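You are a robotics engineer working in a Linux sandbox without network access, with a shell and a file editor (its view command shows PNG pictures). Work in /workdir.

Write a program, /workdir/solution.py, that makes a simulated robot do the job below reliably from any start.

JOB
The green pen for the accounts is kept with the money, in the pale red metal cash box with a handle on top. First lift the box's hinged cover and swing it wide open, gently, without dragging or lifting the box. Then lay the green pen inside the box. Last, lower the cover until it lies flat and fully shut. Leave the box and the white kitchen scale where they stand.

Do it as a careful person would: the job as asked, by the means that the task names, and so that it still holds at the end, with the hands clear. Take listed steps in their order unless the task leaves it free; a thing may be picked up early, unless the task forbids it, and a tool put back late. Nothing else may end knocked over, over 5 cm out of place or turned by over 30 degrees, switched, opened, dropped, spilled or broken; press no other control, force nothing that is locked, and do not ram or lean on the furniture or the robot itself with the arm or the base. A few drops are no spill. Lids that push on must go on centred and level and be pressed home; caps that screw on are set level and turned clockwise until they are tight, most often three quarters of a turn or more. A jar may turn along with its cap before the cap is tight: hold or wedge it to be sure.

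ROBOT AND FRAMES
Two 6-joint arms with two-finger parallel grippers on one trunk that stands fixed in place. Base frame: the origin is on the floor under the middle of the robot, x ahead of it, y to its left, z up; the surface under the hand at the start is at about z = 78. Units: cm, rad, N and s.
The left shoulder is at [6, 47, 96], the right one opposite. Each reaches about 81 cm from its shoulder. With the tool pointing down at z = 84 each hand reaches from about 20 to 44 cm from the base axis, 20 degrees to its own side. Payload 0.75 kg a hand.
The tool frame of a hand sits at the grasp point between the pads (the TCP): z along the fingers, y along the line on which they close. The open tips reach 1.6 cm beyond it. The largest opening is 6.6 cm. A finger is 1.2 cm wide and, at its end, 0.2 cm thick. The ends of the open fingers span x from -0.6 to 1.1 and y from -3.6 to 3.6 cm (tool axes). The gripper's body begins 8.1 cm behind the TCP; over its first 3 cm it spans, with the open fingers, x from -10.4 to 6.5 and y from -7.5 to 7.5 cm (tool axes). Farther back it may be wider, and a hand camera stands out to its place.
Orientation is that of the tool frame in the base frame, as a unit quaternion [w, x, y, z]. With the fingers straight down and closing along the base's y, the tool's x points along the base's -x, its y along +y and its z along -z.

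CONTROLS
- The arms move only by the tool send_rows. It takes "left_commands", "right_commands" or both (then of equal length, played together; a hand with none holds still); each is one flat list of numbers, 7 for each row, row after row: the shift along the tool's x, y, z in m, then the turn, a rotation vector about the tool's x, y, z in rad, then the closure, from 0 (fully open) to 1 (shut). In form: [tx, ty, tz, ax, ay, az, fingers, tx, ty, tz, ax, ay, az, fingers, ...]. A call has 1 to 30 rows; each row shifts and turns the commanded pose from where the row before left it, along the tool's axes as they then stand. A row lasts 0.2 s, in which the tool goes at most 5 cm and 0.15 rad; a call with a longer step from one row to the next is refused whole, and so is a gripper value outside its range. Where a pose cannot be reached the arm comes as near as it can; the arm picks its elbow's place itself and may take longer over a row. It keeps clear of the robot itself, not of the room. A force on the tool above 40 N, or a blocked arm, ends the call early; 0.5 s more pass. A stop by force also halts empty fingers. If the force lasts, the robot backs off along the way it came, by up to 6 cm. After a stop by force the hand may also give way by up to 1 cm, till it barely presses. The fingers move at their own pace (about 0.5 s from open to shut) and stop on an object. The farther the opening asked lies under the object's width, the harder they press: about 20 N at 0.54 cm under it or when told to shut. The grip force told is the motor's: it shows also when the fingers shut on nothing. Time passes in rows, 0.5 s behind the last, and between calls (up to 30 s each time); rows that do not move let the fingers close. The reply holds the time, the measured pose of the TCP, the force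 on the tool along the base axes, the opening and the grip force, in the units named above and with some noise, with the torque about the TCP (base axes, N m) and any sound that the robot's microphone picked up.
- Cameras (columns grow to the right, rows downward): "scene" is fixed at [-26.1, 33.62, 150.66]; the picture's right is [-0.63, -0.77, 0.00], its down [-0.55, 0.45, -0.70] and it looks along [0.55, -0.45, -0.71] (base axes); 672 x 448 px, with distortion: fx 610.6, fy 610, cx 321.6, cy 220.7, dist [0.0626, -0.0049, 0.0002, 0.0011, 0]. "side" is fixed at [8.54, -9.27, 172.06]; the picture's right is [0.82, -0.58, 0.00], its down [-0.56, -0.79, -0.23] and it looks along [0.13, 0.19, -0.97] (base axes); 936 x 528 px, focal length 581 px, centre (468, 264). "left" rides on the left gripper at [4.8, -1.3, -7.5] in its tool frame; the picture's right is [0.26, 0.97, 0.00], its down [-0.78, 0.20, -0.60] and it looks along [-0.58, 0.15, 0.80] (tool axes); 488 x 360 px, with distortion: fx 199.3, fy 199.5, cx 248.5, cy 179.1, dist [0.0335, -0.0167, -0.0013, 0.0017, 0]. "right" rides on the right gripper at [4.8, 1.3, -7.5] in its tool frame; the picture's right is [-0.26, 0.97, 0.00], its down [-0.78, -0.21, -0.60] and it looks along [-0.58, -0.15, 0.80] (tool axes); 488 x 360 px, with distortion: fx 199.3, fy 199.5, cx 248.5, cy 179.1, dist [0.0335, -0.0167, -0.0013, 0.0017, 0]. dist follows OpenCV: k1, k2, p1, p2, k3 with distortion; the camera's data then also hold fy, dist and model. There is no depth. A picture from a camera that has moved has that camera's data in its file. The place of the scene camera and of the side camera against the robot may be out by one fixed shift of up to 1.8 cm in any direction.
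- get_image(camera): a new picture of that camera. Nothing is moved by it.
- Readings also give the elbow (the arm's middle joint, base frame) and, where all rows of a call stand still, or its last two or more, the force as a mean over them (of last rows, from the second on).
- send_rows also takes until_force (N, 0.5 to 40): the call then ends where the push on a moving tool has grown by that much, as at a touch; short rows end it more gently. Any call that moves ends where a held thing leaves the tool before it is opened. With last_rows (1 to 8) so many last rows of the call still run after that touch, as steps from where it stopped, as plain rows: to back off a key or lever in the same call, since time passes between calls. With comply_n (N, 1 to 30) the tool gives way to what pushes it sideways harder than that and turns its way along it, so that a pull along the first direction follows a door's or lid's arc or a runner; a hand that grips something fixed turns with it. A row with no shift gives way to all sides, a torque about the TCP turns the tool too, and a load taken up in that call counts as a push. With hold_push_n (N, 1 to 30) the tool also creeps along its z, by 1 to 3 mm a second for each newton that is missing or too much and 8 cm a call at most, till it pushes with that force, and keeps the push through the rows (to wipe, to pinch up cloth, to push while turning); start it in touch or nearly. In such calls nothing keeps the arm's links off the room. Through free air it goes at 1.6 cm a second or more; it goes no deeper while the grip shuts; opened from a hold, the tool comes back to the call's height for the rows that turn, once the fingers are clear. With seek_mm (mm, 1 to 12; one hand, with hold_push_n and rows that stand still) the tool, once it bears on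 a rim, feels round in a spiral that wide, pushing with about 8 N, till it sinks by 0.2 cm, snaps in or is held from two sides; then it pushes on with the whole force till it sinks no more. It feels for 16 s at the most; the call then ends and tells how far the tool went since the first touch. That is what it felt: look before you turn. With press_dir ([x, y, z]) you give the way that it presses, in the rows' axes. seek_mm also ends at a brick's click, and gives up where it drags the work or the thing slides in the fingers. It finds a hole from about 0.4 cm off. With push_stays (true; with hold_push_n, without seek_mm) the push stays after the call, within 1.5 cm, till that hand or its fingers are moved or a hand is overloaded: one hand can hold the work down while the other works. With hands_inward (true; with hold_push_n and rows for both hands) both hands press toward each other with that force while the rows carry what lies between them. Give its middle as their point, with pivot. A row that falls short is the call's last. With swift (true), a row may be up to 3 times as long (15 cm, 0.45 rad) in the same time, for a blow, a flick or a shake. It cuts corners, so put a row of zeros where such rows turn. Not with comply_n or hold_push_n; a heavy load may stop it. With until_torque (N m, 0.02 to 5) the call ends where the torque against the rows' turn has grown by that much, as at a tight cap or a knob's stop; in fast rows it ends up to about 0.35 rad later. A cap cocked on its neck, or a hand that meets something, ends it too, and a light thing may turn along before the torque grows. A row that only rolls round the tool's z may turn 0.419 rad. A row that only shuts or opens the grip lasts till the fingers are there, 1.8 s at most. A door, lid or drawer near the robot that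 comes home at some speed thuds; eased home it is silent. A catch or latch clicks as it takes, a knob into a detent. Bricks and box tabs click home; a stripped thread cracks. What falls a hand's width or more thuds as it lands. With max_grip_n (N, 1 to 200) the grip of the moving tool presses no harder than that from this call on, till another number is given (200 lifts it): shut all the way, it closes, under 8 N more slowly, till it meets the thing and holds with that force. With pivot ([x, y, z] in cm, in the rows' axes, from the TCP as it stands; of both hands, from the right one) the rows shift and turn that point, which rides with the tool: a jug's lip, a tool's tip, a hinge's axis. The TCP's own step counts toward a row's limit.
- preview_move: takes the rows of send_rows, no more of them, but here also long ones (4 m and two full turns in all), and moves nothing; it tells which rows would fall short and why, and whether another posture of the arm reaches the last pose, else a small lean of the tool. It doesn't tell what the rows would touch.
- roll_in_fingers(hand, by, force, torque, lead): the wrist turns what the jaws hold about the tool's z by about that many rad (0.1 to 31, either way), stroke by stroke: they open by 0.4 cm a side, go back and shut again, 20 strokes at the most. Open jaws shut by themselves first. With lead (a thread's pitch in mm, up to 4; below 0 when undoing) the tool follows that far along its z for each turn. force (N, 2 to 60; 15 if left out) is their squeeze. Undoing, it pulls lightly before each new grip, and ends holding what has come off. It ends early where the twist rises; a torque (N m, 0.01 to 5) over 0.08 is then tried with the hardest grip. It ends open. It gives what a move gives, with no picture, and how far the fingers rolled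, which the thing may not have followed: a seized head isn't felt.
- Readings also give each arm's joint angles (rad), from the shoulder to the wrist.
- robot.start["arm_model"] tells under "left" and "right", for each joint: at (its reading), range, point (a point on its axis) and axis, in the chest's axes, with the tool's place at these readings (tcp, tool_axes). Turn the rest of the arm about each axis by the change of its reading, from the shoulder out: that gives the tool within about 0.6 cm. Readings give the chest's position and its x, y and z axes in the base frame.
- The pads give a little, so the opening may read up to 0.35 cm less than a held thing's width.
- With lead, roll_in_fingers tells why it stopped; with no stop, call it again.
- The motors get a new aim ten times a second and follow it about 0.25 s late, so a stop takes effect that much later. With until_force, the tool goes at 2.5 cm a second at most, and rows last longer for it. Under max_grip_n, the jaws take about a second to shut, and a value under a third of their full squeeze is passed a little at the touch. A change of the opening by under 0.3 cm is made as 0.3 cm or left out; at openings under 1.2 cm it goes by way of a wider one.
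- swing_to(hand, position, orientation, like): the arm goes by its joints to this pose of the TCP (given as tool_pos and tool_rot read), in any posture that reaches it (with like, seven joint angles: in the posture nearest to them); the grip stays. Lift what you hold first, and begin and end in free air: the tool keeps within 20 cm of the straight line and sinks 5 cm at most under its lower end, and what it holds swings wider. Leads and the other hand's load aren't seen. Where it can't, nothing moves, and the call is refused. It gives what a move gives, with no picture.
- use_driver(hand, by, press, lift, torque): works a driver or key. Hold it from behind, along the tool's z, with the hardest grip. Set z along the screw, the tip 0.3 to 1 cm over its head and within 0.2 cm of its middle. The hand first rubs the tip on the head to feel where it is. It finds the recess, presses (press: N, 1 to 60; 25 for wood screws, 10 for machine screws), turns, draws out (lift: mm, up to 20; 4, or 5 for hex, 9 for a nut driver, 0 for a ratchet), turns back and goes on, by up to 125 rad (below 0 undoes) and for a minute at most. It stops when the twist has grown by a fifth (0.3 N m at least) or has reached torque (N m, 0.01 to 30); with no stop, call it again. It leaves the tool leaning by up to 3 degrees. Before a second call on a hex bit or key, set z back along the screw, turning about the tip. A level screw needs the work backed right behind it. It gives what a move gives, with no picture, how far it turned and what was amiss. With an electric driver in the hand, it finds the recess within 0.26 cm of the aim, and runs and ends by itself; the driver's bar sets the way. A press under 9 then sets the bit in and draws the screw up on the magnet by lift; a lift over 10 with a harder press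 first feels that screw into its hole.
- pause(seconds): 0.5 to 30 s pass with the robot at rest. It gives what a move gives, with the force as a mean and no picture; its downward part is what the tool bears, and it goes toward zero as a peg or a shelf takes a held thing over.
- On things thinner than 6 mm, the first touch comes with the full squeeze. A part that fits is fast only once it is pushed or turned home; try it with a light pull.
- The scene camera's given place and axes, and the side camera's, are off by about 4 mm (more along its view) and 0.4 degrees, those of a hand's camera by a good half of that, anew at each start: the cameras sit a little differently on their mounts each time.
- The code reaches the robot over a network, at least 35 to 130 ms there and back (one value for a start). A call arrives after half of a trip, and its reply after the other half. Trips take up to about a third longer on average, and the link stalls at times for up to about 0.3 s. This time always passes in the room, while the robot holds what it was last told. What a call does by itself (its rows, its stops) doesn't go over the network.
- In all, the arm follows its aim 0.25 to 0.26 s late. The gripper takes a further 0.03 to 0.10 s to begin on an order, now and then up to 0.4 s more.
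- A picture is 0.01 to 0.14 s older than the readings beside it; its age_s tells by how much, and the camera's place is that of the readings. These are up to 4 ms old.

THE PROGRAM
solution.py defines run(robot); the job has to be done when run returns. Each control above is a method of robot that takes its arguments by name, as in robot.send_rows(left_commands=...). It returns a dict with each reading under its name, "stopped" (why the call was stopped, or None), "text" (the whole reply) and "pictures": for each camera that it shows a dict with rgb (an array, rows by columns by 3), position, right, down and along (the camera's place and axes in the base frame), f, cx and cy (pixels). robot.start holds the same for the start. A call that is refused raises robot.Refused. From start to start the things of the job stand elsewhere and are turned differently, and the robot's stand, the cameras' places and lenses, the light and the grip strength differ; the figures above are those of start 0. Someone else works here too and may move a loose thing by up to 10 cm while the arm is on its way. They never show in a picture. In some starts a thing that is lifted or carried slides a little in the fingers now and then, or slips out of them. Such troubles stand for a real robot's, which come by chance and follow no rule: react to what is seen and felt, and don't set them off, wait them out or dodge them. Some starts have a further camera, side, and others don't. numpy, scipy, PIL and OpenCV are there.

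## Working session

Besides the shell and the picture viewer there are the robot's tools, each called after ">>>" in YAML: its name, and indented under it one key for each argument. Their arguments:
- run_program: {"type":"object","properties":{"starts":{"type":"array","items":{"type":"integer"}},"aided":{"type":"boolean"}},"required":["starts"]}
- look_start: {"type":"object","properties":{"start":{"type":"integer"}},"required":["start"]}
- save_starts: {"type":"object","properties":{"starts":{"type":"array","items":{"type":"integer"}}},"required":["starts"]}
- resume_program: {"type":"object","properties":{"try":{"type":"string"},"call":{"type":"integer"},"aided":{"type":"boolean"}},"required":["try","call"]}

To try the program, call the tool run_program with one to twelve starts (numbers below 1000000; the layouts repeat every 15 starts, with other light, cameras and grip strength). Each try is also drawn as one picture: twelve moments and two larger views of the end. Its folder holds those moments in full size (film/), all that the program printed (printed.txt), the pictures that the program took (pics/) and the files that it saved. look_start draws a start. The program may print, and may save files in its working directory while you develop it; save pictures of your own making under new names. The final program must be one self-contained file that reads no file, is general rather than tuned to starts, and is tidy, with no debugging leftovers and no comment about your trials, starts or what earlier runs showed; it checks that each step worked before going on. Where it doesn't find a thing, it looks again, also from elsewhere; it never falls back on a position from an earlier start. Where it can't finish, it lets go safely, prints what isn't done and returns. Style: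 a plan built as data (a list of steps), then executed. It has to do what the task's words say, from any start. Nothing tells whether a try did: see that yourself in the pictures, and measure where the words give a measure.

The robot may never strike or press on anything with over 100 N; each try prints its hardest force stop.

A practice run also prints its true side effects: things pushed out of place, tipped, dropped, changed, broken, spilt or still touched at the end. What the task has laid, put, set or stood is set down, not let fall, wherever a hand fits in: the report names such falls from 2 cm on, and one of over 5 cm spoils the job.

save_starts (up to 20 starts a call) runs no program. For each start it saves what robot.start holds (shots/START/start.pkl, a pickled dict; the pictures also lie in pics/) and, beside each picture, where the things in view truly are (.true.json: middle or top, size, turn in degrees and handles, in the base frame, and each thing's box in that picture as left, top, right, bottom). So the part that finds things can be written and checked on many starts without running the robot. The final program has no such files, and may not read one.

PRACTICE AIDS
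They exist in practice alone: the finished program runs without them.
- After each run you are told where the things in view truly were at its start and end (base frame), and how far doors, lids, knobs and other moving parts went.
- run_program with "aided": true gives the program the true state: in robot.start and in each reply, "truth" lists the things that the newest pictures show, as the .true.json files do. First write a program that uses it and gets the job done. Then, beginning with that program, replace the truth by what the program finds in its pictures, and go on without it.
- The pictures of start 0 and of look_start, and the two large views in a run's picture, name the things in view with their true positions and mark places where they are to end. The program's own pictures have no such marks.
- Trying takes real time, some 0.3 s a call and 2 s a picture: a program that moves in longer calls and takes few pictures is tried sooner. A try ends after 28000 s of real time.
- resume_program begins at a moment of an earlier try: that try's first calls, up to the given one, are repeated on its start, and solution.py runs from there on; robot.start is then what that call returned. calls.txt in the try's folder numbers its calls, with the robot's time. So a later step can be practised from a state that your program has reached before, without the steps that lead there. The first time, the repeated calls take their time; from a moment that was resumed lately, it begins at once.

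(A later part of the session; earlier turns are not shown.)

View /workdir/my/t.png

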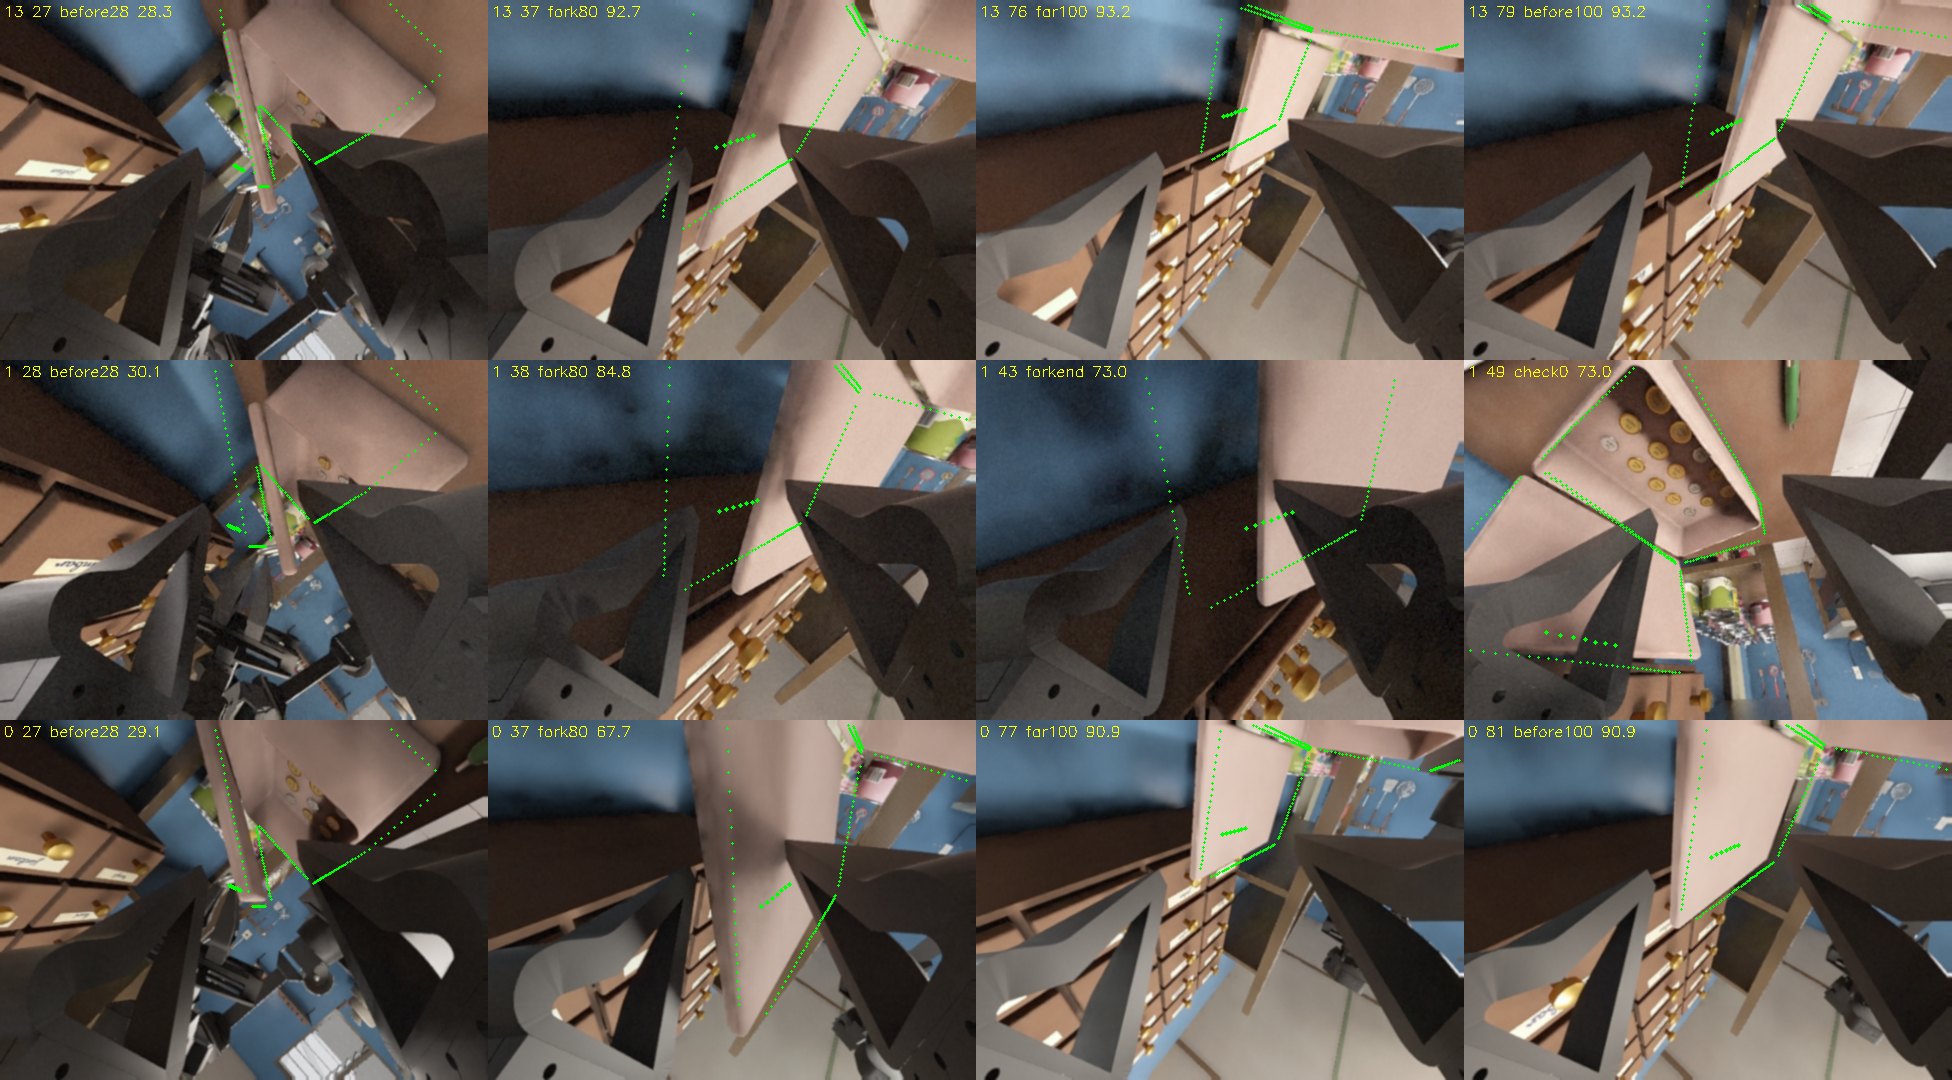

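```bash
cd /workdir; ls; ls src my runs; cat src/a_head.py src/b_vision.py
```

```text
my
pics
runs
shots
solution.py
src
start0
my:
cal.py
col.py
dev1.py
e1.py
geo.py
l0.png
lg.py
lv.py
model.py
r0.png
s1.py
s2.py
s3.py
s4.py
s5.py
s6.py
sc0.png
sc1.png
sd0.png
sheet.py
t.png
t1.py
t2.py
t3.py
tile.py
v.py
xlib.py

runs:
002_start14
003_start14
006_start9
007_start9
008_start9
009_start9
010_start0
010_start1
010_start12
010_start13

src:
a_head.py
b_vision.py
c_pen.py
d_hand.py
e_poses.py
"""Opens the cash box, lays the green pen in it and shuts it again.

The cover falls shut unless it is swung past upright, and a cabinet hangs right behind it, so
the hands share the swing: the left one moves it by the handle near shut, the right one takes
its side edge between the open fingers for the rest. The right hand also carries the pen.
Lengths are in cm. The box frame has its origin in the middle of the hinge, x backward, z up.
"""
from dataclasses import dataclass, field, replace

import cv2
import numpy as np
from scipy.ndimage import map_coordinates
from scipy.spatial.transform import Rotation

TABLE_Z = 78.0
HINGE_HEIGHT = 6.1
BODY_LOW, BODY_HIGH = (-14.1, -9.92, -5.66), (-0.17, 9.92, -0.1)
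COVER_LOW, COVER_HIGH = (-14.25, -10.0, -0.1), (-0.2, 10.0, 0.95)
BODY_ROUND, COVER_ROUND = 0.85, 0.7
HANDLE = np.array([-11.6, 0.0, 3.5])
X, Y, Z = np.eye(3)


# ---------------------------------------------------------------- geometry

def unit(v):
    return np.asarray(v, float) / np.linalg.norm(v)


def turn(vector):
    return Rotation.from_rotvec(vector).as_matrix()


def about(axis, degrees):
    return turn(np.radians(degrees) * axis)


def turn_vector(matrix):
    return Rotation.from_matrix(matrix).as_rotvec()


def tool_axes(along, closing):
    """The orientation whose fingers point along one way and close as nearly as can be along another."""
    z = unit(along)
    y = unit(closing - z * (z @ closing))
    return np.column_stack([np.cross(y, z), y, z])


# ---------------------------------------------------------------- pictures

ROBOT_GREY = np.array([0.095, 0.08])
BOX_PINK = np.array([0.28, 0.16])


class View:
    """A picture freed of distortion. Its camera may be turned a little about `pivot`."""

    def __init__(self, picture, pivot=None):
        self.focal = np.array([picture["f"], picture.get("fy", picture["f"])])
        self.centre = np.array([picture["cx"], picture["cy"]])
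        self.position = np.array(picture["position"], float)
        self.axes = np.column_stack([picture["right"], picture["down"], picture["along"]])
        self.on_hand = pivot is not None
        self.pivot = np.array(pivot, float) if self.on_hand else self.position
        matrix = np.array([[self.focal[0], 0, self.centre[0]], [0, self.focal[1], self.centre[1]], [0, 0, 1]])
        rgb = np.asarray(picture["rgb"], np.float32)
        distortion = np.array(picture.get("dist", np.zeros(5)), float)
        maps = cv2.initUndistortRectifyMap(matrix, distortion, None, matrix, rgb.shape[1::-1], cv2.CV_32FC1)
        rgb = cv2.remap(rgb, *maps, cv2.INTER_LINEAR, borderMode=cv2.BORDER_REPLICATE)
        self.rgb = white_balanced(cv2.GaussianBlur(rgb, (0, 0), 0.7))

    def placed(self, skew):
        error = turn(skew)
        return self.pivot + error @ (self.position - self.pivot), error @ self.axes

    def project(self, points, skew):
        position, axes = self.placed(skew)
        local = (points - position) @ axes
        return local[..., :2] / np.maximum(local[..., 2:], 0.5) * self.focal + self.centre

    def on_level(self, pixels, height, skew):
        position, axes = self.placed(skew)
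        rays = np.column_stack([(pixels - self.centre) / self.focal, np.ones(len(pixels))]) @ axes.T
        return position + rays * (height - position[2]) / np.minimum(rays[:, 2:], -1e-3)

    def shows(self, pixels, margin=2):
        return np.all((pixels >= margin) & (pixels <= np.array(self.rgb.shape[1::-1]) - 1 - margin), axis=-1)

    def colours(self, pixels):
        where = [pixels[..., 1], pixels[..., 0]]
        return np.stack([map_coordinates(self.rgb[..., c], where, order=1, mode="nearest") for c in range(3)], -1)

    def lookup(self, image, pixels):
        """The values of a map of this picture at these pixels; 0 outside it."""
        index = np.clip(np.rint(pixels), 0, np.array(image.shape[::-1]) - 1).astype(int)
        return image[index[..., 1], index[..., 0]] * self.shows(pixels)


def chroma(rgb):
    """Log red over green and log green over blue, which shade hardly changes."""
    logs = np.log(rgb + 3.0)
    return logs[..., :2] - logs[..., 1:]


def white_balanced(rgb):
    """Takes out the camera's colour cast, going by the robot's own dark grey parts."""
    samples = cv2.blur(rgb, (5, 5))[::3, ::3].reshape(-1, 3)
    shades = chroma(samples[(samples[:, 1] > 12) & (samples[:, 1] < 80)])
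    grey = ROBOT_GREY
    for width in (0.1, 0.07, 0.05, 0.05):
        weights = np.exp(-0.5 * np.sum(((shades - grey) / width) ** 2, axis=1))
        grey = (weights @ shades + 20 * ROBOT_GREY) / (weights.sum() + 20)
    red, blue = 0.75 * (grey - ROBOT_GREY)
    return rgb * np.exp([-red, 0, blue]).astype(np.float32)


def pinkness(rgb, shade):
    off = (chroma(rgb) - shade) / 0.07
    return np.exp(-0.5 * np.sum(off ** 2, axis=-1)) * np.clip((rgb[..., 0] - 25) / 30, 0, 1)


def looks_like_robot(rgb):
    return (np.abs(chroma(rgb) - ROBOT_GREY + 0.02).max(axis=-1) < 0.11) & (rgb[..., 1] < 85)


# ---------------------------------------------------------------- finding the box

@dataclass
class Box:
    """The box as one camera places it. `skew` is that camera's turn from where it is read to be."""
    hinge: np.ndarray
    yaw: float = 0.0
    angle: float = 0.0
    skew: np.ndarray = field(default_factory=lambda: np.zeros(3))
    support: int = 0
    share: float = 0.0

    def axes(self, angle=0.0):
        return about(Z, self.yaw) @ about(Y, angle)

    def point(self, local, angle=0.0):
        return self.hinge + np.asarray(local) @ self.axes(angle).T

    def local(self, point):
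        return (point - self.hinge) @ self.axes()


def rounded_block(low, high, radius):
    corners = []
    for quarter, (x, y) in enumerate([(high[0], high[1]), (low[0], high[1]), (low[0], low[1]), (high[0], low[1])]):
        middle = np.array([x, y]) - radius * np.sign([x - (low[0] + high[0]) / 2, y])
        for a in np.radians(90 * quarter + np.array([0, 45, 90])):
            corners += [[*(middle + radius * np.array([np.cos(a), np.sin(a)])), z] for z in (low[2], high[2])]
    return np.array(corners)


BODY = rounded_block(BODY_LOW, BODY_HIGH, BODY_ROUND)
COVER = rounded_block(COVER_LOW, COVER_HIGH, COVER_ROUND)


def outline(view, box):
    """Points on the outline of the box: place in their part, whether on the cover, pixel, outward normal."""
    parts = [(BODY, 0.0), (COVER, box.angle)]
    corners = [view.project(box.point(block, angle), box.skew).astype(np.float32) for block, angle in parts]
    hulls = [cv2.convexHull(c, returnPoints=False)[:, 0] for c in corners]
    found = []
    for part, (block, angle) in enumerate(parts):
        other = corners[1 - part][hulls[1 - part]]
        for i, j in zip(hulls[part], np.roll(hulls[part], -1)):
            count = int(np.linalg.norm(block[j] - block[i]) / 0.5)
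            side = corners[part][j] - corners[part][i]
            if count < 3 or np.linalg.norm(side) < 3:
                continue
            normal = unit([side[1], -side[0]])
            places = block[i] + np.outer((np.arange(count) + 0.5) / count, block[j] - block[i])
            pixels = view.project(box.point(places, angle), box.skew)
            for place, pixel in zip(places[view.shows(pixels, 4)], pixels[view.shows(pixels, 4)]):
                if cv2.pointPolygonTest(other, tuple(map(float, pixel + normal)), False) < 0:
                    found.append([*place, part, *pixel, *normal])
    found = np.array(found).reshape(-1, 8)
    return found[:, :3], found[:, 3] > 0, found[:, 4:6], found[:, 6:]


def edges_near(view, pixels, normals, reach, shade):
    """Along each normal, the clearest step from pink to something else, and how clear it is."""
    offsets = np.arange(-reach - 3, reach + 3.1, 0.5)
    line = pixels[:, None] + offsets[:, None] * normals[:, None]
    sideways = (normals @ [[0, 1], [-1, 0]])[:, None]
    profile = np.mean([view.colours(line + k * sideways) for k in (-1.5, 0, 1.5)], axis=0)
    inside = (profile[:, :-12] + profile[:, 2:-10]) / 2
    outside = (profile[:, 10:-2] + profile[:, 12:]) / 2
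    slope = np.linalg.norm(profile[:, 7:-5] - profile[:, 5:-7], axis=-1)
    pink_in, pink_out = pinkness(inside, shade), pinkness(outside, shade)
    darkening = np.clip(1 - outside.sum(-1) / (inside.sum(-1) + 1), 0, 1)
    clarity = np.clip(pink_in - pink_out + 0.4 * pink_in * darkening, 0, 1) * view.shows(line[:, 6:-6], 3)
    score = np.sqrt(slope) * clarity * np.exp(-0.5 * (offsets[6:-6] / reach) ** 2)
    rows, best = np.arange(len(pixels)), score.argmax(axis=1)
    window = np.clip(best[:, None] + np.arange(-3, 4), 0, slope.shape[1] - 1)
    weights = slope[rows[:, None], window] ** 3 + 1e-9
    offset = np.sum(weights * offsets[6:-6][window], axis=1) / weights.sum(axis=1)
    hidden = looks_like_robot(outside[rows, best])
    return pixels + offset[:, None] * normals, np.where(hidden, 0, clarity[rows, best])


def own_shade(view, box):
    """The colour that the box has in this picture."""
    top = [[x, y, COVER_HIGH[2]] for x in np.linspace(-13, -1, 9) for y in np.linspace(-9, 9, 13)]
    pixels = view.project(box.point(top, box.angle), box.skew)
    colours = view.colours(pixels[view.shows(pixels)])
    shade = BOX_PINK
    for _ in range(3):
        weights = pinkness(colours, shade)
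        shade = (weights @ chroma(colours) + 2 * BOX_PINK) / (weights.sum() + 2)
    return shade


def fit_box(view, guess, spread, reaches=(12, 8, 5, 3, 3), prior=None):
    """Moves the guess till its outline lies on the picture's edges.

    `spread` tells how far the truth may lie from the prior: level and in height (cm), then in
    yaw, cover angle and camera skew (degrees).
    """
    def values(box):
        return np.r_[box.hinge, box.yaw, box.angle, np.degrees(box.skew)]

    def boxed(v):
        return Box(v[:3], v[3], v[4], np.radians(v[5:]))

    def pixels_of(v):
        box = boxed(v)
        points = np.where(on_cover[:, None], box.point(places, box.angle), box.point(places))
        return view.project(points, box.skew)

    expected, v = values(prior or guess), values(guess)
    stiffness = np.diag(np.repeat(spread, [2, 1, 1, 1, 3]) ** -2.0)
    for reach in reaches:
        places, on_cover, pixels, normals = outline(view, boxed(v))
        if len(places) < 10:
            return replace(guess, support=0, share=0.0)
        targets, clarity = edges_near(view, pixels, normals, reach, own_shade(view, boxed(v)))
        for scale in np.array([0.5, 0.3, 0.2, 0.15]) * reach + 0.3:
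            now = pixels_of(v)
            miss = np.sum((targets - now) * normals, axis=1)
            slopes = np.column_stack([np.sum((pixels_of(v + 0.01 * e) - now) * normals, axis=1) / 0.01
                                      for e in np.eye(8)])
            weighted = slopes.T * np.minimum(clarity / 0.4, 1) / (1 + (miss / scale) ** 2) ** 2
            v = v + np.linalg.solve(weighted @ slopes + stiffness, weighted @ miss + stiffness @ (expected - v))
    agree = (clarity > 0.15) & (np.abs(miss) < 1.5)
    free = ~looks_like_robot(view.colours(pixels + 3 * normals))
    return replace(boxed(v), support=int(agree.sum()), share=agree.sum() / max(1, np.sum(agree | free)))


def search_box(view, angle, xs, ys, yaws, skew=np.zeros(3), height=TABLE_Z + HINGE_HEIGHT):
    """The few hinge places and yaws, out of those given, at which pink best fills the box and no more."""
    rgb = cv2.GaussianBlur(view.rgb, (0, 0), 1.2)
    pink = np.where(looks_like_robot(rgb), 0, pinkness(rgb, BOX_PINK) * np.clip(rgb[..., 0] / 110, 0, 1) - 0.3)
    hinges = np.array([[x, y, height] for x in xs for y in ys])
    ranked = []
    for yaw in yaws:
        for tile in np.unique(np.floor(hinges[:, :2] / 12), axis=0):
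            group = hinges[np.all(np.floor(hinges[:, :2] / 12) == tile, axis=1)]
            box = Box(group.mean(axis=0), yaw, angle, skew)
            places, on_cover, pixels, normals = (part[::3] for part in outline(view, box))
            if len(places) < 5:
                continue
            rim = np.where(on_cover[:, None], box.point(places, angle), box.point(places))
            step = view.focal[0] / np.linalg.norm(rim - view.position, axis=1, keepdims=True) * normals
            shifted = view.project(rim + (group - box.hinge)[:, None], skew)
            scores = sum(weight * view.lookup(pink, shifted + depth * step).sum(axis=1)
                         for depth, weight in ((-4.5, 0.7), (-2.5, 0.7), (-1.0, 1), (1.0, -1), (2.5, -0.4)))
            ranked.append((scores.max(), Box(group[scores.argmax()], yaw, angle, skew)))
    return [box for score, box in sorted(ranked, key=lambda entry: -entry[0])[:3] if score > 0]
```

```bash
cd /workdir; cat src/c_pen.py src/d_hand.py src/e_poses.py
```

```text
# ---------------------------------------------------------------- finding the pen

PEN_LENGTH = 14.2
PEN_RADIUS = 0.5
BARREL_LENGTH = 8.0
BARREL_TO_MIDDLE = 2.2


@dataclass
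class Pen:
    """The pen's middle and the level direction toward its tip."""
    middle: np.ndarray
    toward_tip: np.ndarray
    barrel: float
    merit: float


def green_mask(view):
    rgb = view.rgb
    lead = rgb[..., 1] - np.maximum(rgb[..., 0], rgb[..., 2])
    return ((lead > 0.13 * rgb[..., 1] + 1.5) & (chroma(rgb)[..., 1] > 0.12)).astype(np.uint8)


def find_pens(view, skew=np.zeros(3), height=TABLE_Z + PEN_RADIUS):
    """Green streaks of a pen barrel's size that lie alone at this height, the likeliest first."""
    green = green_mask(view)
    count, labels = cv2.connectedComponents(cv2.dilate(green, np.ones((5, 5), np.uint8)))
    pens = []
    for label in range(1, count):
        pixels = np.argwhere((labels == label) & (green > 0))[:, ::-1]
        if len(pixels) < 15:
            continue
        points = view.on_level(pixels, height, skew)
        centre = points.mean(axis=0)
        way = np.linalg.svd(points - centre, full_matrices=False)[2][0]
        across = np.cross(Z, way)
        low, high = np.percentile((points - centre) @ way, [1, 99])
        width = np.ptp(np.percentile((points - centre) @ across, [5, 95]))
        if not (4.0 < high - low < 11.5 and width < 2.2 and 14 < centre[0] < 75 and abs(centre[1]) < 60):
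            continue
        centre = centre + way * (low + high) / 2
        half = (high - low) / 2

        def strip(start, stop, aside):
            return view.project(centre + np.outer(np.linspace(start, stop, 12), way) + aside * across, skew)

        beside = np.vstack([strip(-half, half, aside) for aside in (-2.5, -1.7, 1.7, 2.5)])
        if view.lookup(green, beside).mean() > 0.08:
            continue
        warm = np.mean(chroma(view.colours(beside))[:, 0] > 0.15)
        grip = {}
        for sign in (1, -1):
            ends = sign * (half + 1.2), sign * (half + 3.2)
            line = strip(*ends, 0)
            on_line = np.log(view.colours(line) + 6)
            contrast = np.min([np.abs(np.log(view.colours(strip(*ends, aside)) + 6) - on_line)[:, 0]
                               for aside in (-1.3, 1.3)], axis=0)
            grip[sign] = np.mean(np.where(view.shows(line), contrast, 0.12))
        toward_tip = way * max(grip, key=grip.get)
        merit = (0.2 + warm) * np.exp(-0.5 * ((2 * half - BARREL_LENGTH) / 2.0) ** 2)
        pens.append(Pen(centre + BARREL_TO_MIDDLE * toward_tip, toward_tip, 2 * half, merit))
    return sorted(pens, key=lambda pen: -pen.merit)




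# ---------------------------------------------------------------- moving a hand

WIDEST = 6.6
FINGER_TIPS = 1.6
ROW_TURN = 0.12
SAG = 0.7


class Trouble(Exception):
    """A step did not go as it should."""


@dataclass
class Pose:
    position: np.ndarray
    axes: np.ndarray

    def shifted(self, by):
        return Pose(self.position + by, self.axes)

    def backed(self, distance):
        return self.shifted(-distance * self.axes[:, 2])


class Hand:
    """One arm. Its joints are soft, so it keeps the commanded pose (`aim`) beside the measured one."""

    def __init__(self, robot, name, readings):
        self.robot, self.name, self.readings = robot, name, readings
        self.aim = self.pose
        self.closure = 0.0

    @property
    def pose(self):
        w, x, y, z = self.readings[f"{self.name}_tool_rot"]
        return Pose(np.array(self.readings[f"{self.name}_tool_pos"]), Rotation.from_quat([x, y, z, w]).as_matrix())

    @property
    def width(self):
        return self.readings[f"{self.name}_gripper_width"]

    def view(self):
        picture = self.robot.get_image(camera=self.name)["pictures"][self.name]
        return View(picture, self.pose.position)

    def take_in(self, reply):
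        self.readings.update(reply)
        if reply["stopped"]:
            self.aim = self.pose
            raise Trouble(f"the {self.name} arm was stopped: {reply['stopped']}")

    def send(self, rows, **options):
        for first in range(0, len(rows), 30):
            commands = [float(value) for row in rows[first:first + 30] for value in row]
            self.take_in(self.robot.send_rows(**{f"{self.name}_commands": commands}, **options))

    def move(self, *path, pace=2.5, width=None, **options):
        """Commands the poses in turn, at `pace` cm a row."""
        if width is not None:
            self.closure = 1 - width / WIDEST
        rows = []
        for goal in path:
            shift, twist = goal.position - self.aim.position, turn_vector(self.aim.axes.T @ goal.axes)
            count = int(max(np.linalg.norm(shift) / pace, np.linalg.norm(twist) / ROW_TURN)) + 1
            for row in range(count):
                axes = self.aim.axes @ turn(twist * row / count)
                rows.append([*(shift @ axes / count / 100), *(twist / count), self.closure])
            self.aim = goal
        self.send(rows, **options)

    def follow(self, *path, pace=1.0, **options):
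        """Moves through the poses, allowing for how far the hand now trails its aim."""
        lead, twist = self.aim.position - self.pose.position, self.aim.axes @ self.pose.axes.T
        self.move(*(Pose(goal.position + lead, twist @ goal.axes) for goal in path), pace=pace, **options)

    def relax(self):
        """Brings the aim back to where the hand rests without creeping."""
        self.move(self.pose.shifted(SAG * Z))

    def miss(self, goal):
        return np.linalg.norm(goal.position - self.pose.position)

    def settle(self, goal, tolerance=0.15, tries=5):
        for _ in range(tries):
            if self.miss(goal) > tolerance:
                self.follow(goal)
        if self.miss(goal) > 1.5:
            raise Trouble(f"the {self.name} hand cannot get to its place")

    def reach(self, *path, tolerance=0.15, **options):
        self.move(*path, **options)
        self.settle(path[-1], tolerance)

    def swing(self, goal, like):
        """Goes by the joints, to change the arm's posture."""
        x, y, z, w = map(float, Rotation.from_matrix(goal.axes).as_quat())
        self.aim = goal
        self.take_in(self.robot.swing_to(hand=self.name, position=goal.position.tolist(),
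                                         orientation=[w, x, y, z], like=list(like)))

    def open(self, width, rows=3):
        """Eases the fingers to this opening."""
        closures = np.linspace(1 - self.width / WIDEST, 1 - width / WIDEST, rows + 1)[1:].clip(0, 1)
        self.closure = closures[-1]
        self.send([[0] * 6 + [closure] for closure in closures])

    def grip(self, force):
        self.closure = 1.0
        self.send([[0] * 6 + [1.0]] * 4, max_grip_n=force)


# ---------------------------------------------------------------- where the hands go

HANDOVER = 28.0
WIDE_OPEN = 100.0
HANDLE_TILT = 25.0
HANDLE_OPENING = 2.8
FORK_OPENING = 4.6
EASY_REACH = 53.0
WRIST_TO_TCP = 20.0
LEFT_SHOULDER = np.array([6.0, 47.0, 96.0])
LEFT_REST = Pose(np.array([14.0, 28.0, 104.0]), tool_axes(-Z, X))
RIGHT_REST = Pose(np.array([18.0, -27.0, 104.0]), tool_axes(-Z, -X + Y))
LEVEL_POSTURE = (0.8, 0.2, 0.0, 2.2, 0.0, -0.7, -1.0)
UPRIGHT_POSTURE = (1.0, -0.1, 0.0, 1.7, 0.0, 1.5, 0.2)

# Cover angle: the forking hand's place in the cover's frame, then its heading, pitch and roll.
FORK_TABLE = {28: (-9.8, -9.3, 0.6, 55, 19, 28),
              60: (-9.4, -8.8, 0.4, 55, 7, 52),
              80: (-8.0, -8.6, 0.3, 54, 0, 64),
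              100: (-7.3, -8.5, 0.1, 53, -3, 72)}

PEN_OPENING = 2.8
PEN_LEAN = 17.0
PEN_GRIP_OFFSET = 1.5
PEN_IN_BOX = np.array([-7.8, -0.6, -4.35])
LAYING_TILT = 7.0
PLATFORM = (-50, -80, 0), (18, 80, 83.5)


def handle_pose(box, angle):
    """The left hand on the handle, tilted clear of the cabinet and leaning as far as its reach needs."""
    upright = box.axes() @ about(Y, -HANDLE_TILT) @ tool_axes(-Z, X)
    for lean in range(0, 36, 2):
        axes = upright @ about(Y, -lean)
        wrist = box.point(HANDLE, HANDOVER) - WRIST_TO_TCP * axes[:, 2]
        if np.linalg.norm(wrist - LEFT_SHOULDER) < EASY_REACH:
            break
    return Pose(box.point(HANDLE, angle), axes).backed(0.5)


def fork_pose(box, angle, inward=0.0):
    """The right hand with the cover's right edge loosely between its fingers."""
    *place, heading, pitch, roll = (np.interp(angle, list(FORK_TABLE), column)
                                    for column in zip(*FORK_TABLE.values()))
    axes = tool_axes(about(Z, heading) @ about(Y, pitch) @ X, -about(Y, roll) @ Z)
    return Pose(box.point(place + inward * X, angle), box.axes() @ axes)


def pen_pose(middle, way, tilt):
    """The right hand on a level pen, leaning toward its shoulder and tilted about the pen."""
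    way = way if way[1] > 0 else -way
    axes = about(way, -tilt) @ tool_axes(-Z, np.cross(Z, way)) @ about(Y, -PEN_LEAN)
    return Pose(middle - PEN_GRIP_OFFSET * way, axes).backed(1.25)


def gap(points, low, high):
    return np.linalg.norm(np.maximum(np.maximum(low - points, points - high), 0), axis=1).min()


def picking_pose(pen, box):
    """The least tilted pose on the pen that keeps the fingers off the box and the robot's platform."""
    fingers = np.array([[side * (0.6 + back / 3), finger * (PEN_OPENING / 2 + 0.25 + 0.4 * back), FINGER_TIPS - back]
                        for back in np.linspace(0, 6.6, 7) for side in (-1, 0, 1) for finger in (-1, 1)])

    def room(pose):
        points = pose.position + fingers @ pose.axes.T
        return min(gap(points, *PLATFORM), gap(box.local(points), BODY_LOW, BODY_HIGH), 1.3)

    tilts = sorted(range(-20, 21, 4), key=abs)
    return max((pen_pose(pen.middle, pen.toward_tip, tilt) for tilt in tilts), key=room)


def laying_pose(box):
    return pen_pose(box.point(PEN_IN_BOX), box.axes() @ Y, LAYING_TILT)
```

```bash
cd /workdir; cat my/dev1.py; cat my/lv.py my/v.py my/lg.py
```

```text
import pickle
np.set_printoptions(precision=2,suppress=True,linewidth=200)
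LOG=[]
def thing(rep,name):
    for t in rep.get('truth',[]):
        if t['name']==name and 'centre' in t: return t
class Spy:
    def __init__(s,robot): s.r=robot; s.start=robot.start; s.tag=''; s.n=0; s.readings=dict(robot.start)
    def __getattr__(s,name):
        f=getattr(s.r,name)
        def g(**kw):
            rep=f(**kw); s.n+=1; s.readings.update(rep)
            LOG.append((s.n,s.tag,name,{k:v for k,v in kw.items() if 'commands' not in k},dict(s.readings) if name=='get_image' else {k:v for k,v in rep.items()}))
            odd=[l for l in rep['text'].split('\n') if 'heard' in l or 'short' in l or 'stopped' in l or 'near' in l]
            if odd: print('!!',s.n,s.tag,odd)
            return rep
        return g
OUT=open('out.txt','w')
import builtins
def print(*a,**k): builtins.print(*a,**k,file=OUT,flush=True)
def show(h,tag):
    L=h.readings; lid=thing(L,'cash box lid'); b=thing(L,'cash box')
    print(f"{h.robot.n} {tag} t={L['time']} {h.name[0]} p",h.pose.position,'lag',h.pose.position-h.aim.position,'F',L[h.name+'_wrist_force'],'w',h.width,'lid',lid and lid['now'],'box',b and (b['centre'],b['yaw']))
    h.robot.tag=tag
def true_box(robot):
    r=robot.get_image(camera='scene'); lid=thing(r,'cash box lid') or thing(robot.start,'cash box lid'); b=thing(r,'cash box')
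    return Box(np.array(lid['pivot']),(b['yaw']+90) if b else 0,lid['now'])
def cover_angle(box,point):
    x,_,z=box.local(point); return np.degrees(np.arctan2(z,-x)-np.arctan2(HANDLE[2],-HANDLE[0]))
def run(robot):
    robot=Spy(robot)
    try: go(robot)
    except Trouble as e: print('TROUBLE',e)
    finally: pickle.dump(LOG,open('log.pkl','wb'))
def swing_handle(L,box,goal):
    for i in range(25):
        bar=L.pose.backed(-0.5).position; now=cover_angle(box,bar)
        if abs(goal-now)<1.5: break
        L.follow(handle_pose(box,now+np.clip(goal-now,-4,4)))
    show(L,f'arc{now:.1f}')
def cur_box(robot):
    lid=thing(robot.readings,'cash box lid'); b=thing(robot.readings,'cash box')
    return Box(np.array(lid['pivot']),(b['yaw']+90) if b else 0,lid['now'])
def cur_pen(robot):
    p=thing(robot.readings,'pen'); return Pen(np.array(p['centre'])+0.05*Z,about(Z,p['yaw'])@X,8,1)
def go(robot):
    rd=dict(robot.start); L=Hand(robot,'left',rd); R=Hand(robot,'right',rd)
    for h,rest in((R,RIGHT_REST),(L,LEFT_REST)):
        h.move(h.pose.shifted((16-h.pose.position[0])*X),rest,pace=3.5)
    robot.tag='survey'; box=true_box(robot); robot.get_image(camera='side')
    def take_handle(angle):
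        hp=handle_pose(cur_box(robot),angle)
        L.move(hp.backed(13).shifted(2*Y),width=WIDEST); robot.tag=f'far{angle:.0f}'; L.view()
        hp=handle_pose(cur_box(robot),angle)
        L.reach(hp.backed(4),tolerance=0.5); robot.tag=f'near{angle:.0f}'; L.view()
        box=cur_box(robot); hp=handle_pose(box,box.angle)
        L.follow(hp.backed(2),width=HANDLE_OPENING,max_grip_n=20);L.settle(hp,0.25); show(L,'at')
        L.grip(6); show(L,'grip')
        return replace(box,hinge=box.hinge+L.pose.position-hp.position)
    lb=take_handle(0)
    swing_handle(L,lb,HANDOVER); L.relax(); show(L,'relaxed')
    box=cur_box(robot); fp=fork_pose(box,HANDOVER)
    R.swing(fp.backed(16).shifted(3*Z),LEVEL_POSTURE)
    R.reach(fp.backed(6),width=FORK_OPENING,tolerance=0.5); robot.tag='before28'; R.view()
    R.follow(fp); R.settle(fp,0.4); show(R,'forked')
    R.follow(fork_pose(box,36,1.8)); show(R,'under')
    L.open(2.4); show(L,'let go')
    L.move(L.aim.backed(10),LEFT_REST)
    for a in np.linspace(36,80,6)[1:]:
        R.follow(fork_pose(box,a,1.8*np.clip((60-a)/24,0,1)))
    show(R,'fork80'); R.view()
    for i in range(4):
        e=90-cur_box(robot).angle
        if e<2: break
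        a+=min(e,7); R.follow(fork_pose(box,a)); show(R,f'fork{a:.0f}')
    robot.tag='forkend'; R.view()
    R.open(WIDEST)
    R.move(fork_pose(box,a).backed(8).shifted(SAG*Z),fork_pose(box,a).backed(16))
    R.swing(RIGHT_REST,UPRIGHT_POSTURE); show(R,'rest'); R.view()
    box=cur_box(robot); lp=laying_pose(box); chk=lp.shifted(13*Z+box.axes()@[-5,-6,0])
    R.move(Pose(np.array([20,min(box.hinge[1]-14,-10),102.]),chk.axes),chk); robot.tag='check0'; R.view()
    box=true_box(robot); pen=cur_pen(robot); pp=picking_pose(pen,box)
    R.move(pp.backed(18),pp.backed(11),width=WIDEST); robot.tag='penfar'; R.view()
    for i in range(6):
        pen=cur_pen(robot); pp=picking_pose(pen,box)
        R.move(pp.shifted(3.5*Z),width=4 if pen.middle[0]>25 else 3); show(R,'pennear'); R.view()
        if np.linalg.norm(cur_pen(robot).middle-pen.middle)<0.3: break
    pen=cur_pen(robot); pp=picking_pose(pen,box); print(pp.axes[:,2])
    R.follow(pp.shifted(2*Z),width=PEN_OPENING); R.follow(pp.shifted(0.7*Z)); show(R,'above'); base=rd['right_wrist_force'][2]
    for i in range(7):
        R.move(R.aim.shifted(-0.25*Z)); show(R,'down')
        if rd['right_wrist_force'][2]>base+6: break
    R.move(R.aim.shifted(0.25*Z)); R.grip(15); show(R,'grip')
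    R.move(pp.shifted(5*Z),pace=1.5); show(R,'lift'); R.view()
    lp=laying_pose(box); high=lp.shifted(6.5*Z-1*X)
    R.reach(Pose(R.aim.position*[1,1,0]+high.position*Z,R.aim.axes),tolerance=0.6)
    R.follow(high.shifted(-14*Y),high,pace=2.5); show(R,'overbox'); R.view()
    print([thing(robot.readings,'pen').get(k) for k in('centre','yaw','tilt')] if thing(robot.readings,'pen') else None)
    R.settle(lp.shifted(5.5*Z),0.4,2); R.follow(lp.shifted(2*Z)); R.follow(lp); R.settle(lp,0.35,2); show(R,'laid'); print([thing(robot.readings,'pen').get(k) for k in('centre','yaw','tilt')] if thing(robot.readings,'pen') else None)
    R.open(2.2); R.follow(lp.shifted(4*Z)); show(R,'up4'); R.follow(lp.shifted(7*Z-X)); show(R,'up')
    R.follow(chk,width=WIDEST,pace=2); robot.tag='check'; R.view(); print([thing(robot.readings,'pen').get(k) for k in('centre','yaw','tilt')] if thing(robot.readings,'pen') else None)
    R.move(Pose(np.array([20,min(box.hinge[1]-14,-10),100.]),R.aim.axes),RIGHT_REST)
    box=cur_box(robot); fp=fork_pose(box,box.angle)
    R.swing(fp.backed(22).shifted(4*Z),LEVEL_POSTURE); R.move(fp.backed(13)); robot.tag='far100'; R.view()
    R.reach(fp.backed(6),tolerance=0.4); robot.tag='before100'; R.view()
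    R.follow(fp.backed(3)); R.follow(fp); R.settle(fp,0.3); show(R,'forked'); R.open(FORK_OPENING)
    for a in np.linspace(box.angle,30,11)[1:]:
        R.follow(fork_pose(box,a),width=np.interp(a,(35,60,80),(2.5,3.8,4.6))); b=cur_box(robot); print(round(a),b.angle,b.hinge[:2],b.yaw,end='; ')
    R.relax(); show(R,'down'); R.view()
    lb=take_handle(cur_box(robot).angle)
    R.open(FORK_OPENING); R.move(fork_pose(box,HANDOVER).backed(12)); show(R,'left')
    swing_handle(L,lb,4); L.follow(handle_pose(lb,0),pace=0.2); show(L,'0'); L.move(L.aim.shifted(-0.6*Z),pace=0.15); show(L,'press'); L.open(HANDLE_OPENING); show(L,'shut')
    L.move(L.aim.backed(4)); L.move(L.aim.backed(9).shifted(2*Y),width=WIDEST,max_grip_n=20); robot.tag='final'; L.view(); L.move(LEFT_REST); robot.get_image(camera='scene')
from v import *
import pickle
def th(r,n):
    for t in r.get('truth',[]):
        if t['name']==n and 'centre' in t: return t
    return {}
def shots(run,start):
    d=f'/workdir/runs/{run:03d}_start{start}'; out=[]; yaw=0; piv=None
    for n,tag,name,kw,r in pickle.load(open(d+'/log.pkl','rb')):
        if th(r,'cash box'): yaw=th(r,'cash box')['yaw']+90
        if th(r,'cash box lid'): piv=th(r,'cash box lid')
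        if name=='get_image':
            cam=kw['camera']; out.append(dict(n=n,tag=tag,cam=cam,r=r,view=mkview(r,cam),box=Box(np.array(piv['pivot']),yaw,piv['now']),pen=th(r,'pen'),start=start,run=run))
    return out
def wire(view,box,col=(0,255,0),im=None):
    if im is None: im=np.ascontiguousarray(bright(np.clip(view.rgb,0,255)[:,:,::-1],0.7))
    _,_,px,_=outline(view,box)
    for p in px: cv2.circle(im,tuple(np.rint(p).astype(int)),1,col,-1)
    bar=view.project(box.point(HANDLE+np.outer(np.linspace(-3,3,7),Y),box.angle),box.skew)
    for p in bar:
        if view.shows(p[None])[0]: cv2.circle(im,tuple(np.rint(p).astype(int)),2,col,-1)
    return im
def label(im,t): cv2.putText(im,t,(3,16),0,0.5,(0,255,255)); return im
import sys,glob; sys.path.insert(0,'/workdir/my')
from geo import load,truth,bright
exec(''.join(open(f).read() for f in sorted(glob.glob('/workdir/src/[abc]_*.py'))))
np.set_printoptions(precision=2,suppress=True,linewidth=170)
def mkview(rep,cam): return View(rep['pictures'][cam],rep[cam+'_tool_pos'] if cam in('left','right') else None)
def draw(view,box,size=330,label=''):
    places,oc,px,n=outline(view,box); im=bright(np.clip(view.rgb,0,255)[:,:,::-1],0.7)
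    if len(px)<3: return cv2.resize(im,(size,size))
    t,c=edges_near(view,px,n,3,own_shade(view,box))
    m=(px.min(0)+px.max(0))/2; r=np.ptp(px,axis=0).max()/2*1.25; k=size/2/r
    M=np.array([[k,0,size/2-k*m[0]],[0,k,size/2-k*m[1]]]); o=cv2.warpAffine(im,M,(size,size),flags=cv2.INTER_CUBIC)
    for p,q,w in zip(px,t,c):
        cv2.circle(o,tuple(np.rint(M@[*p,1]).astype(int)),1,(0,255,0) if w>0.15 and np.linalg.norm(p-q)<1.5 else (0,0,255),-1)
    cv2.putText(o,label,(3,14),0,0.45,(0,255,255)); return o
def sheet(ims,cols=6,out='/workdir/my/t.png'):
    ims=list(ims)+[np.zeros_like(ims[0])]*(-len(ims)%cols)
    cv2.imwrite(out,np.vstack([np.hstack(ims[i:i+cols]) for i in range(0,len(ims),cols)]))
import pickle,sys,glob,numpy as np
np.set_printoptions(precision=2,suppress=True,linewidth=200)
d=glob.glob(f'/workdir/runs/{int(sys.argv[1]):03d}_start{sys.argv[2]}')[0]
L=pickle.load(open(d+'/log.pkl','rb'))
def th(r,n):
    for t in r.get('truth',[]):
        if t['name']==n and 'centre' in t: return t
    return {}
h=sys.argv[5] if len(sys.argv)>5 else 'right'
for n,tag,name,kw,r in L:
    if int(sys.argv[3])<=n<=int(sys.argv[4]):
        b=th(r,'cash box'); print(n,tag,name[:4],r.get('time'),r[h+'_tool_pos'],r[h+'_wrist_force'],r[h+'_gripper_width'],'lid',th(r,'cash box lid').get('now'),b.get('centre',[])[:2],b.get('yaw'),th(r,'pen').get('centre') if h=='right' else '')
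```

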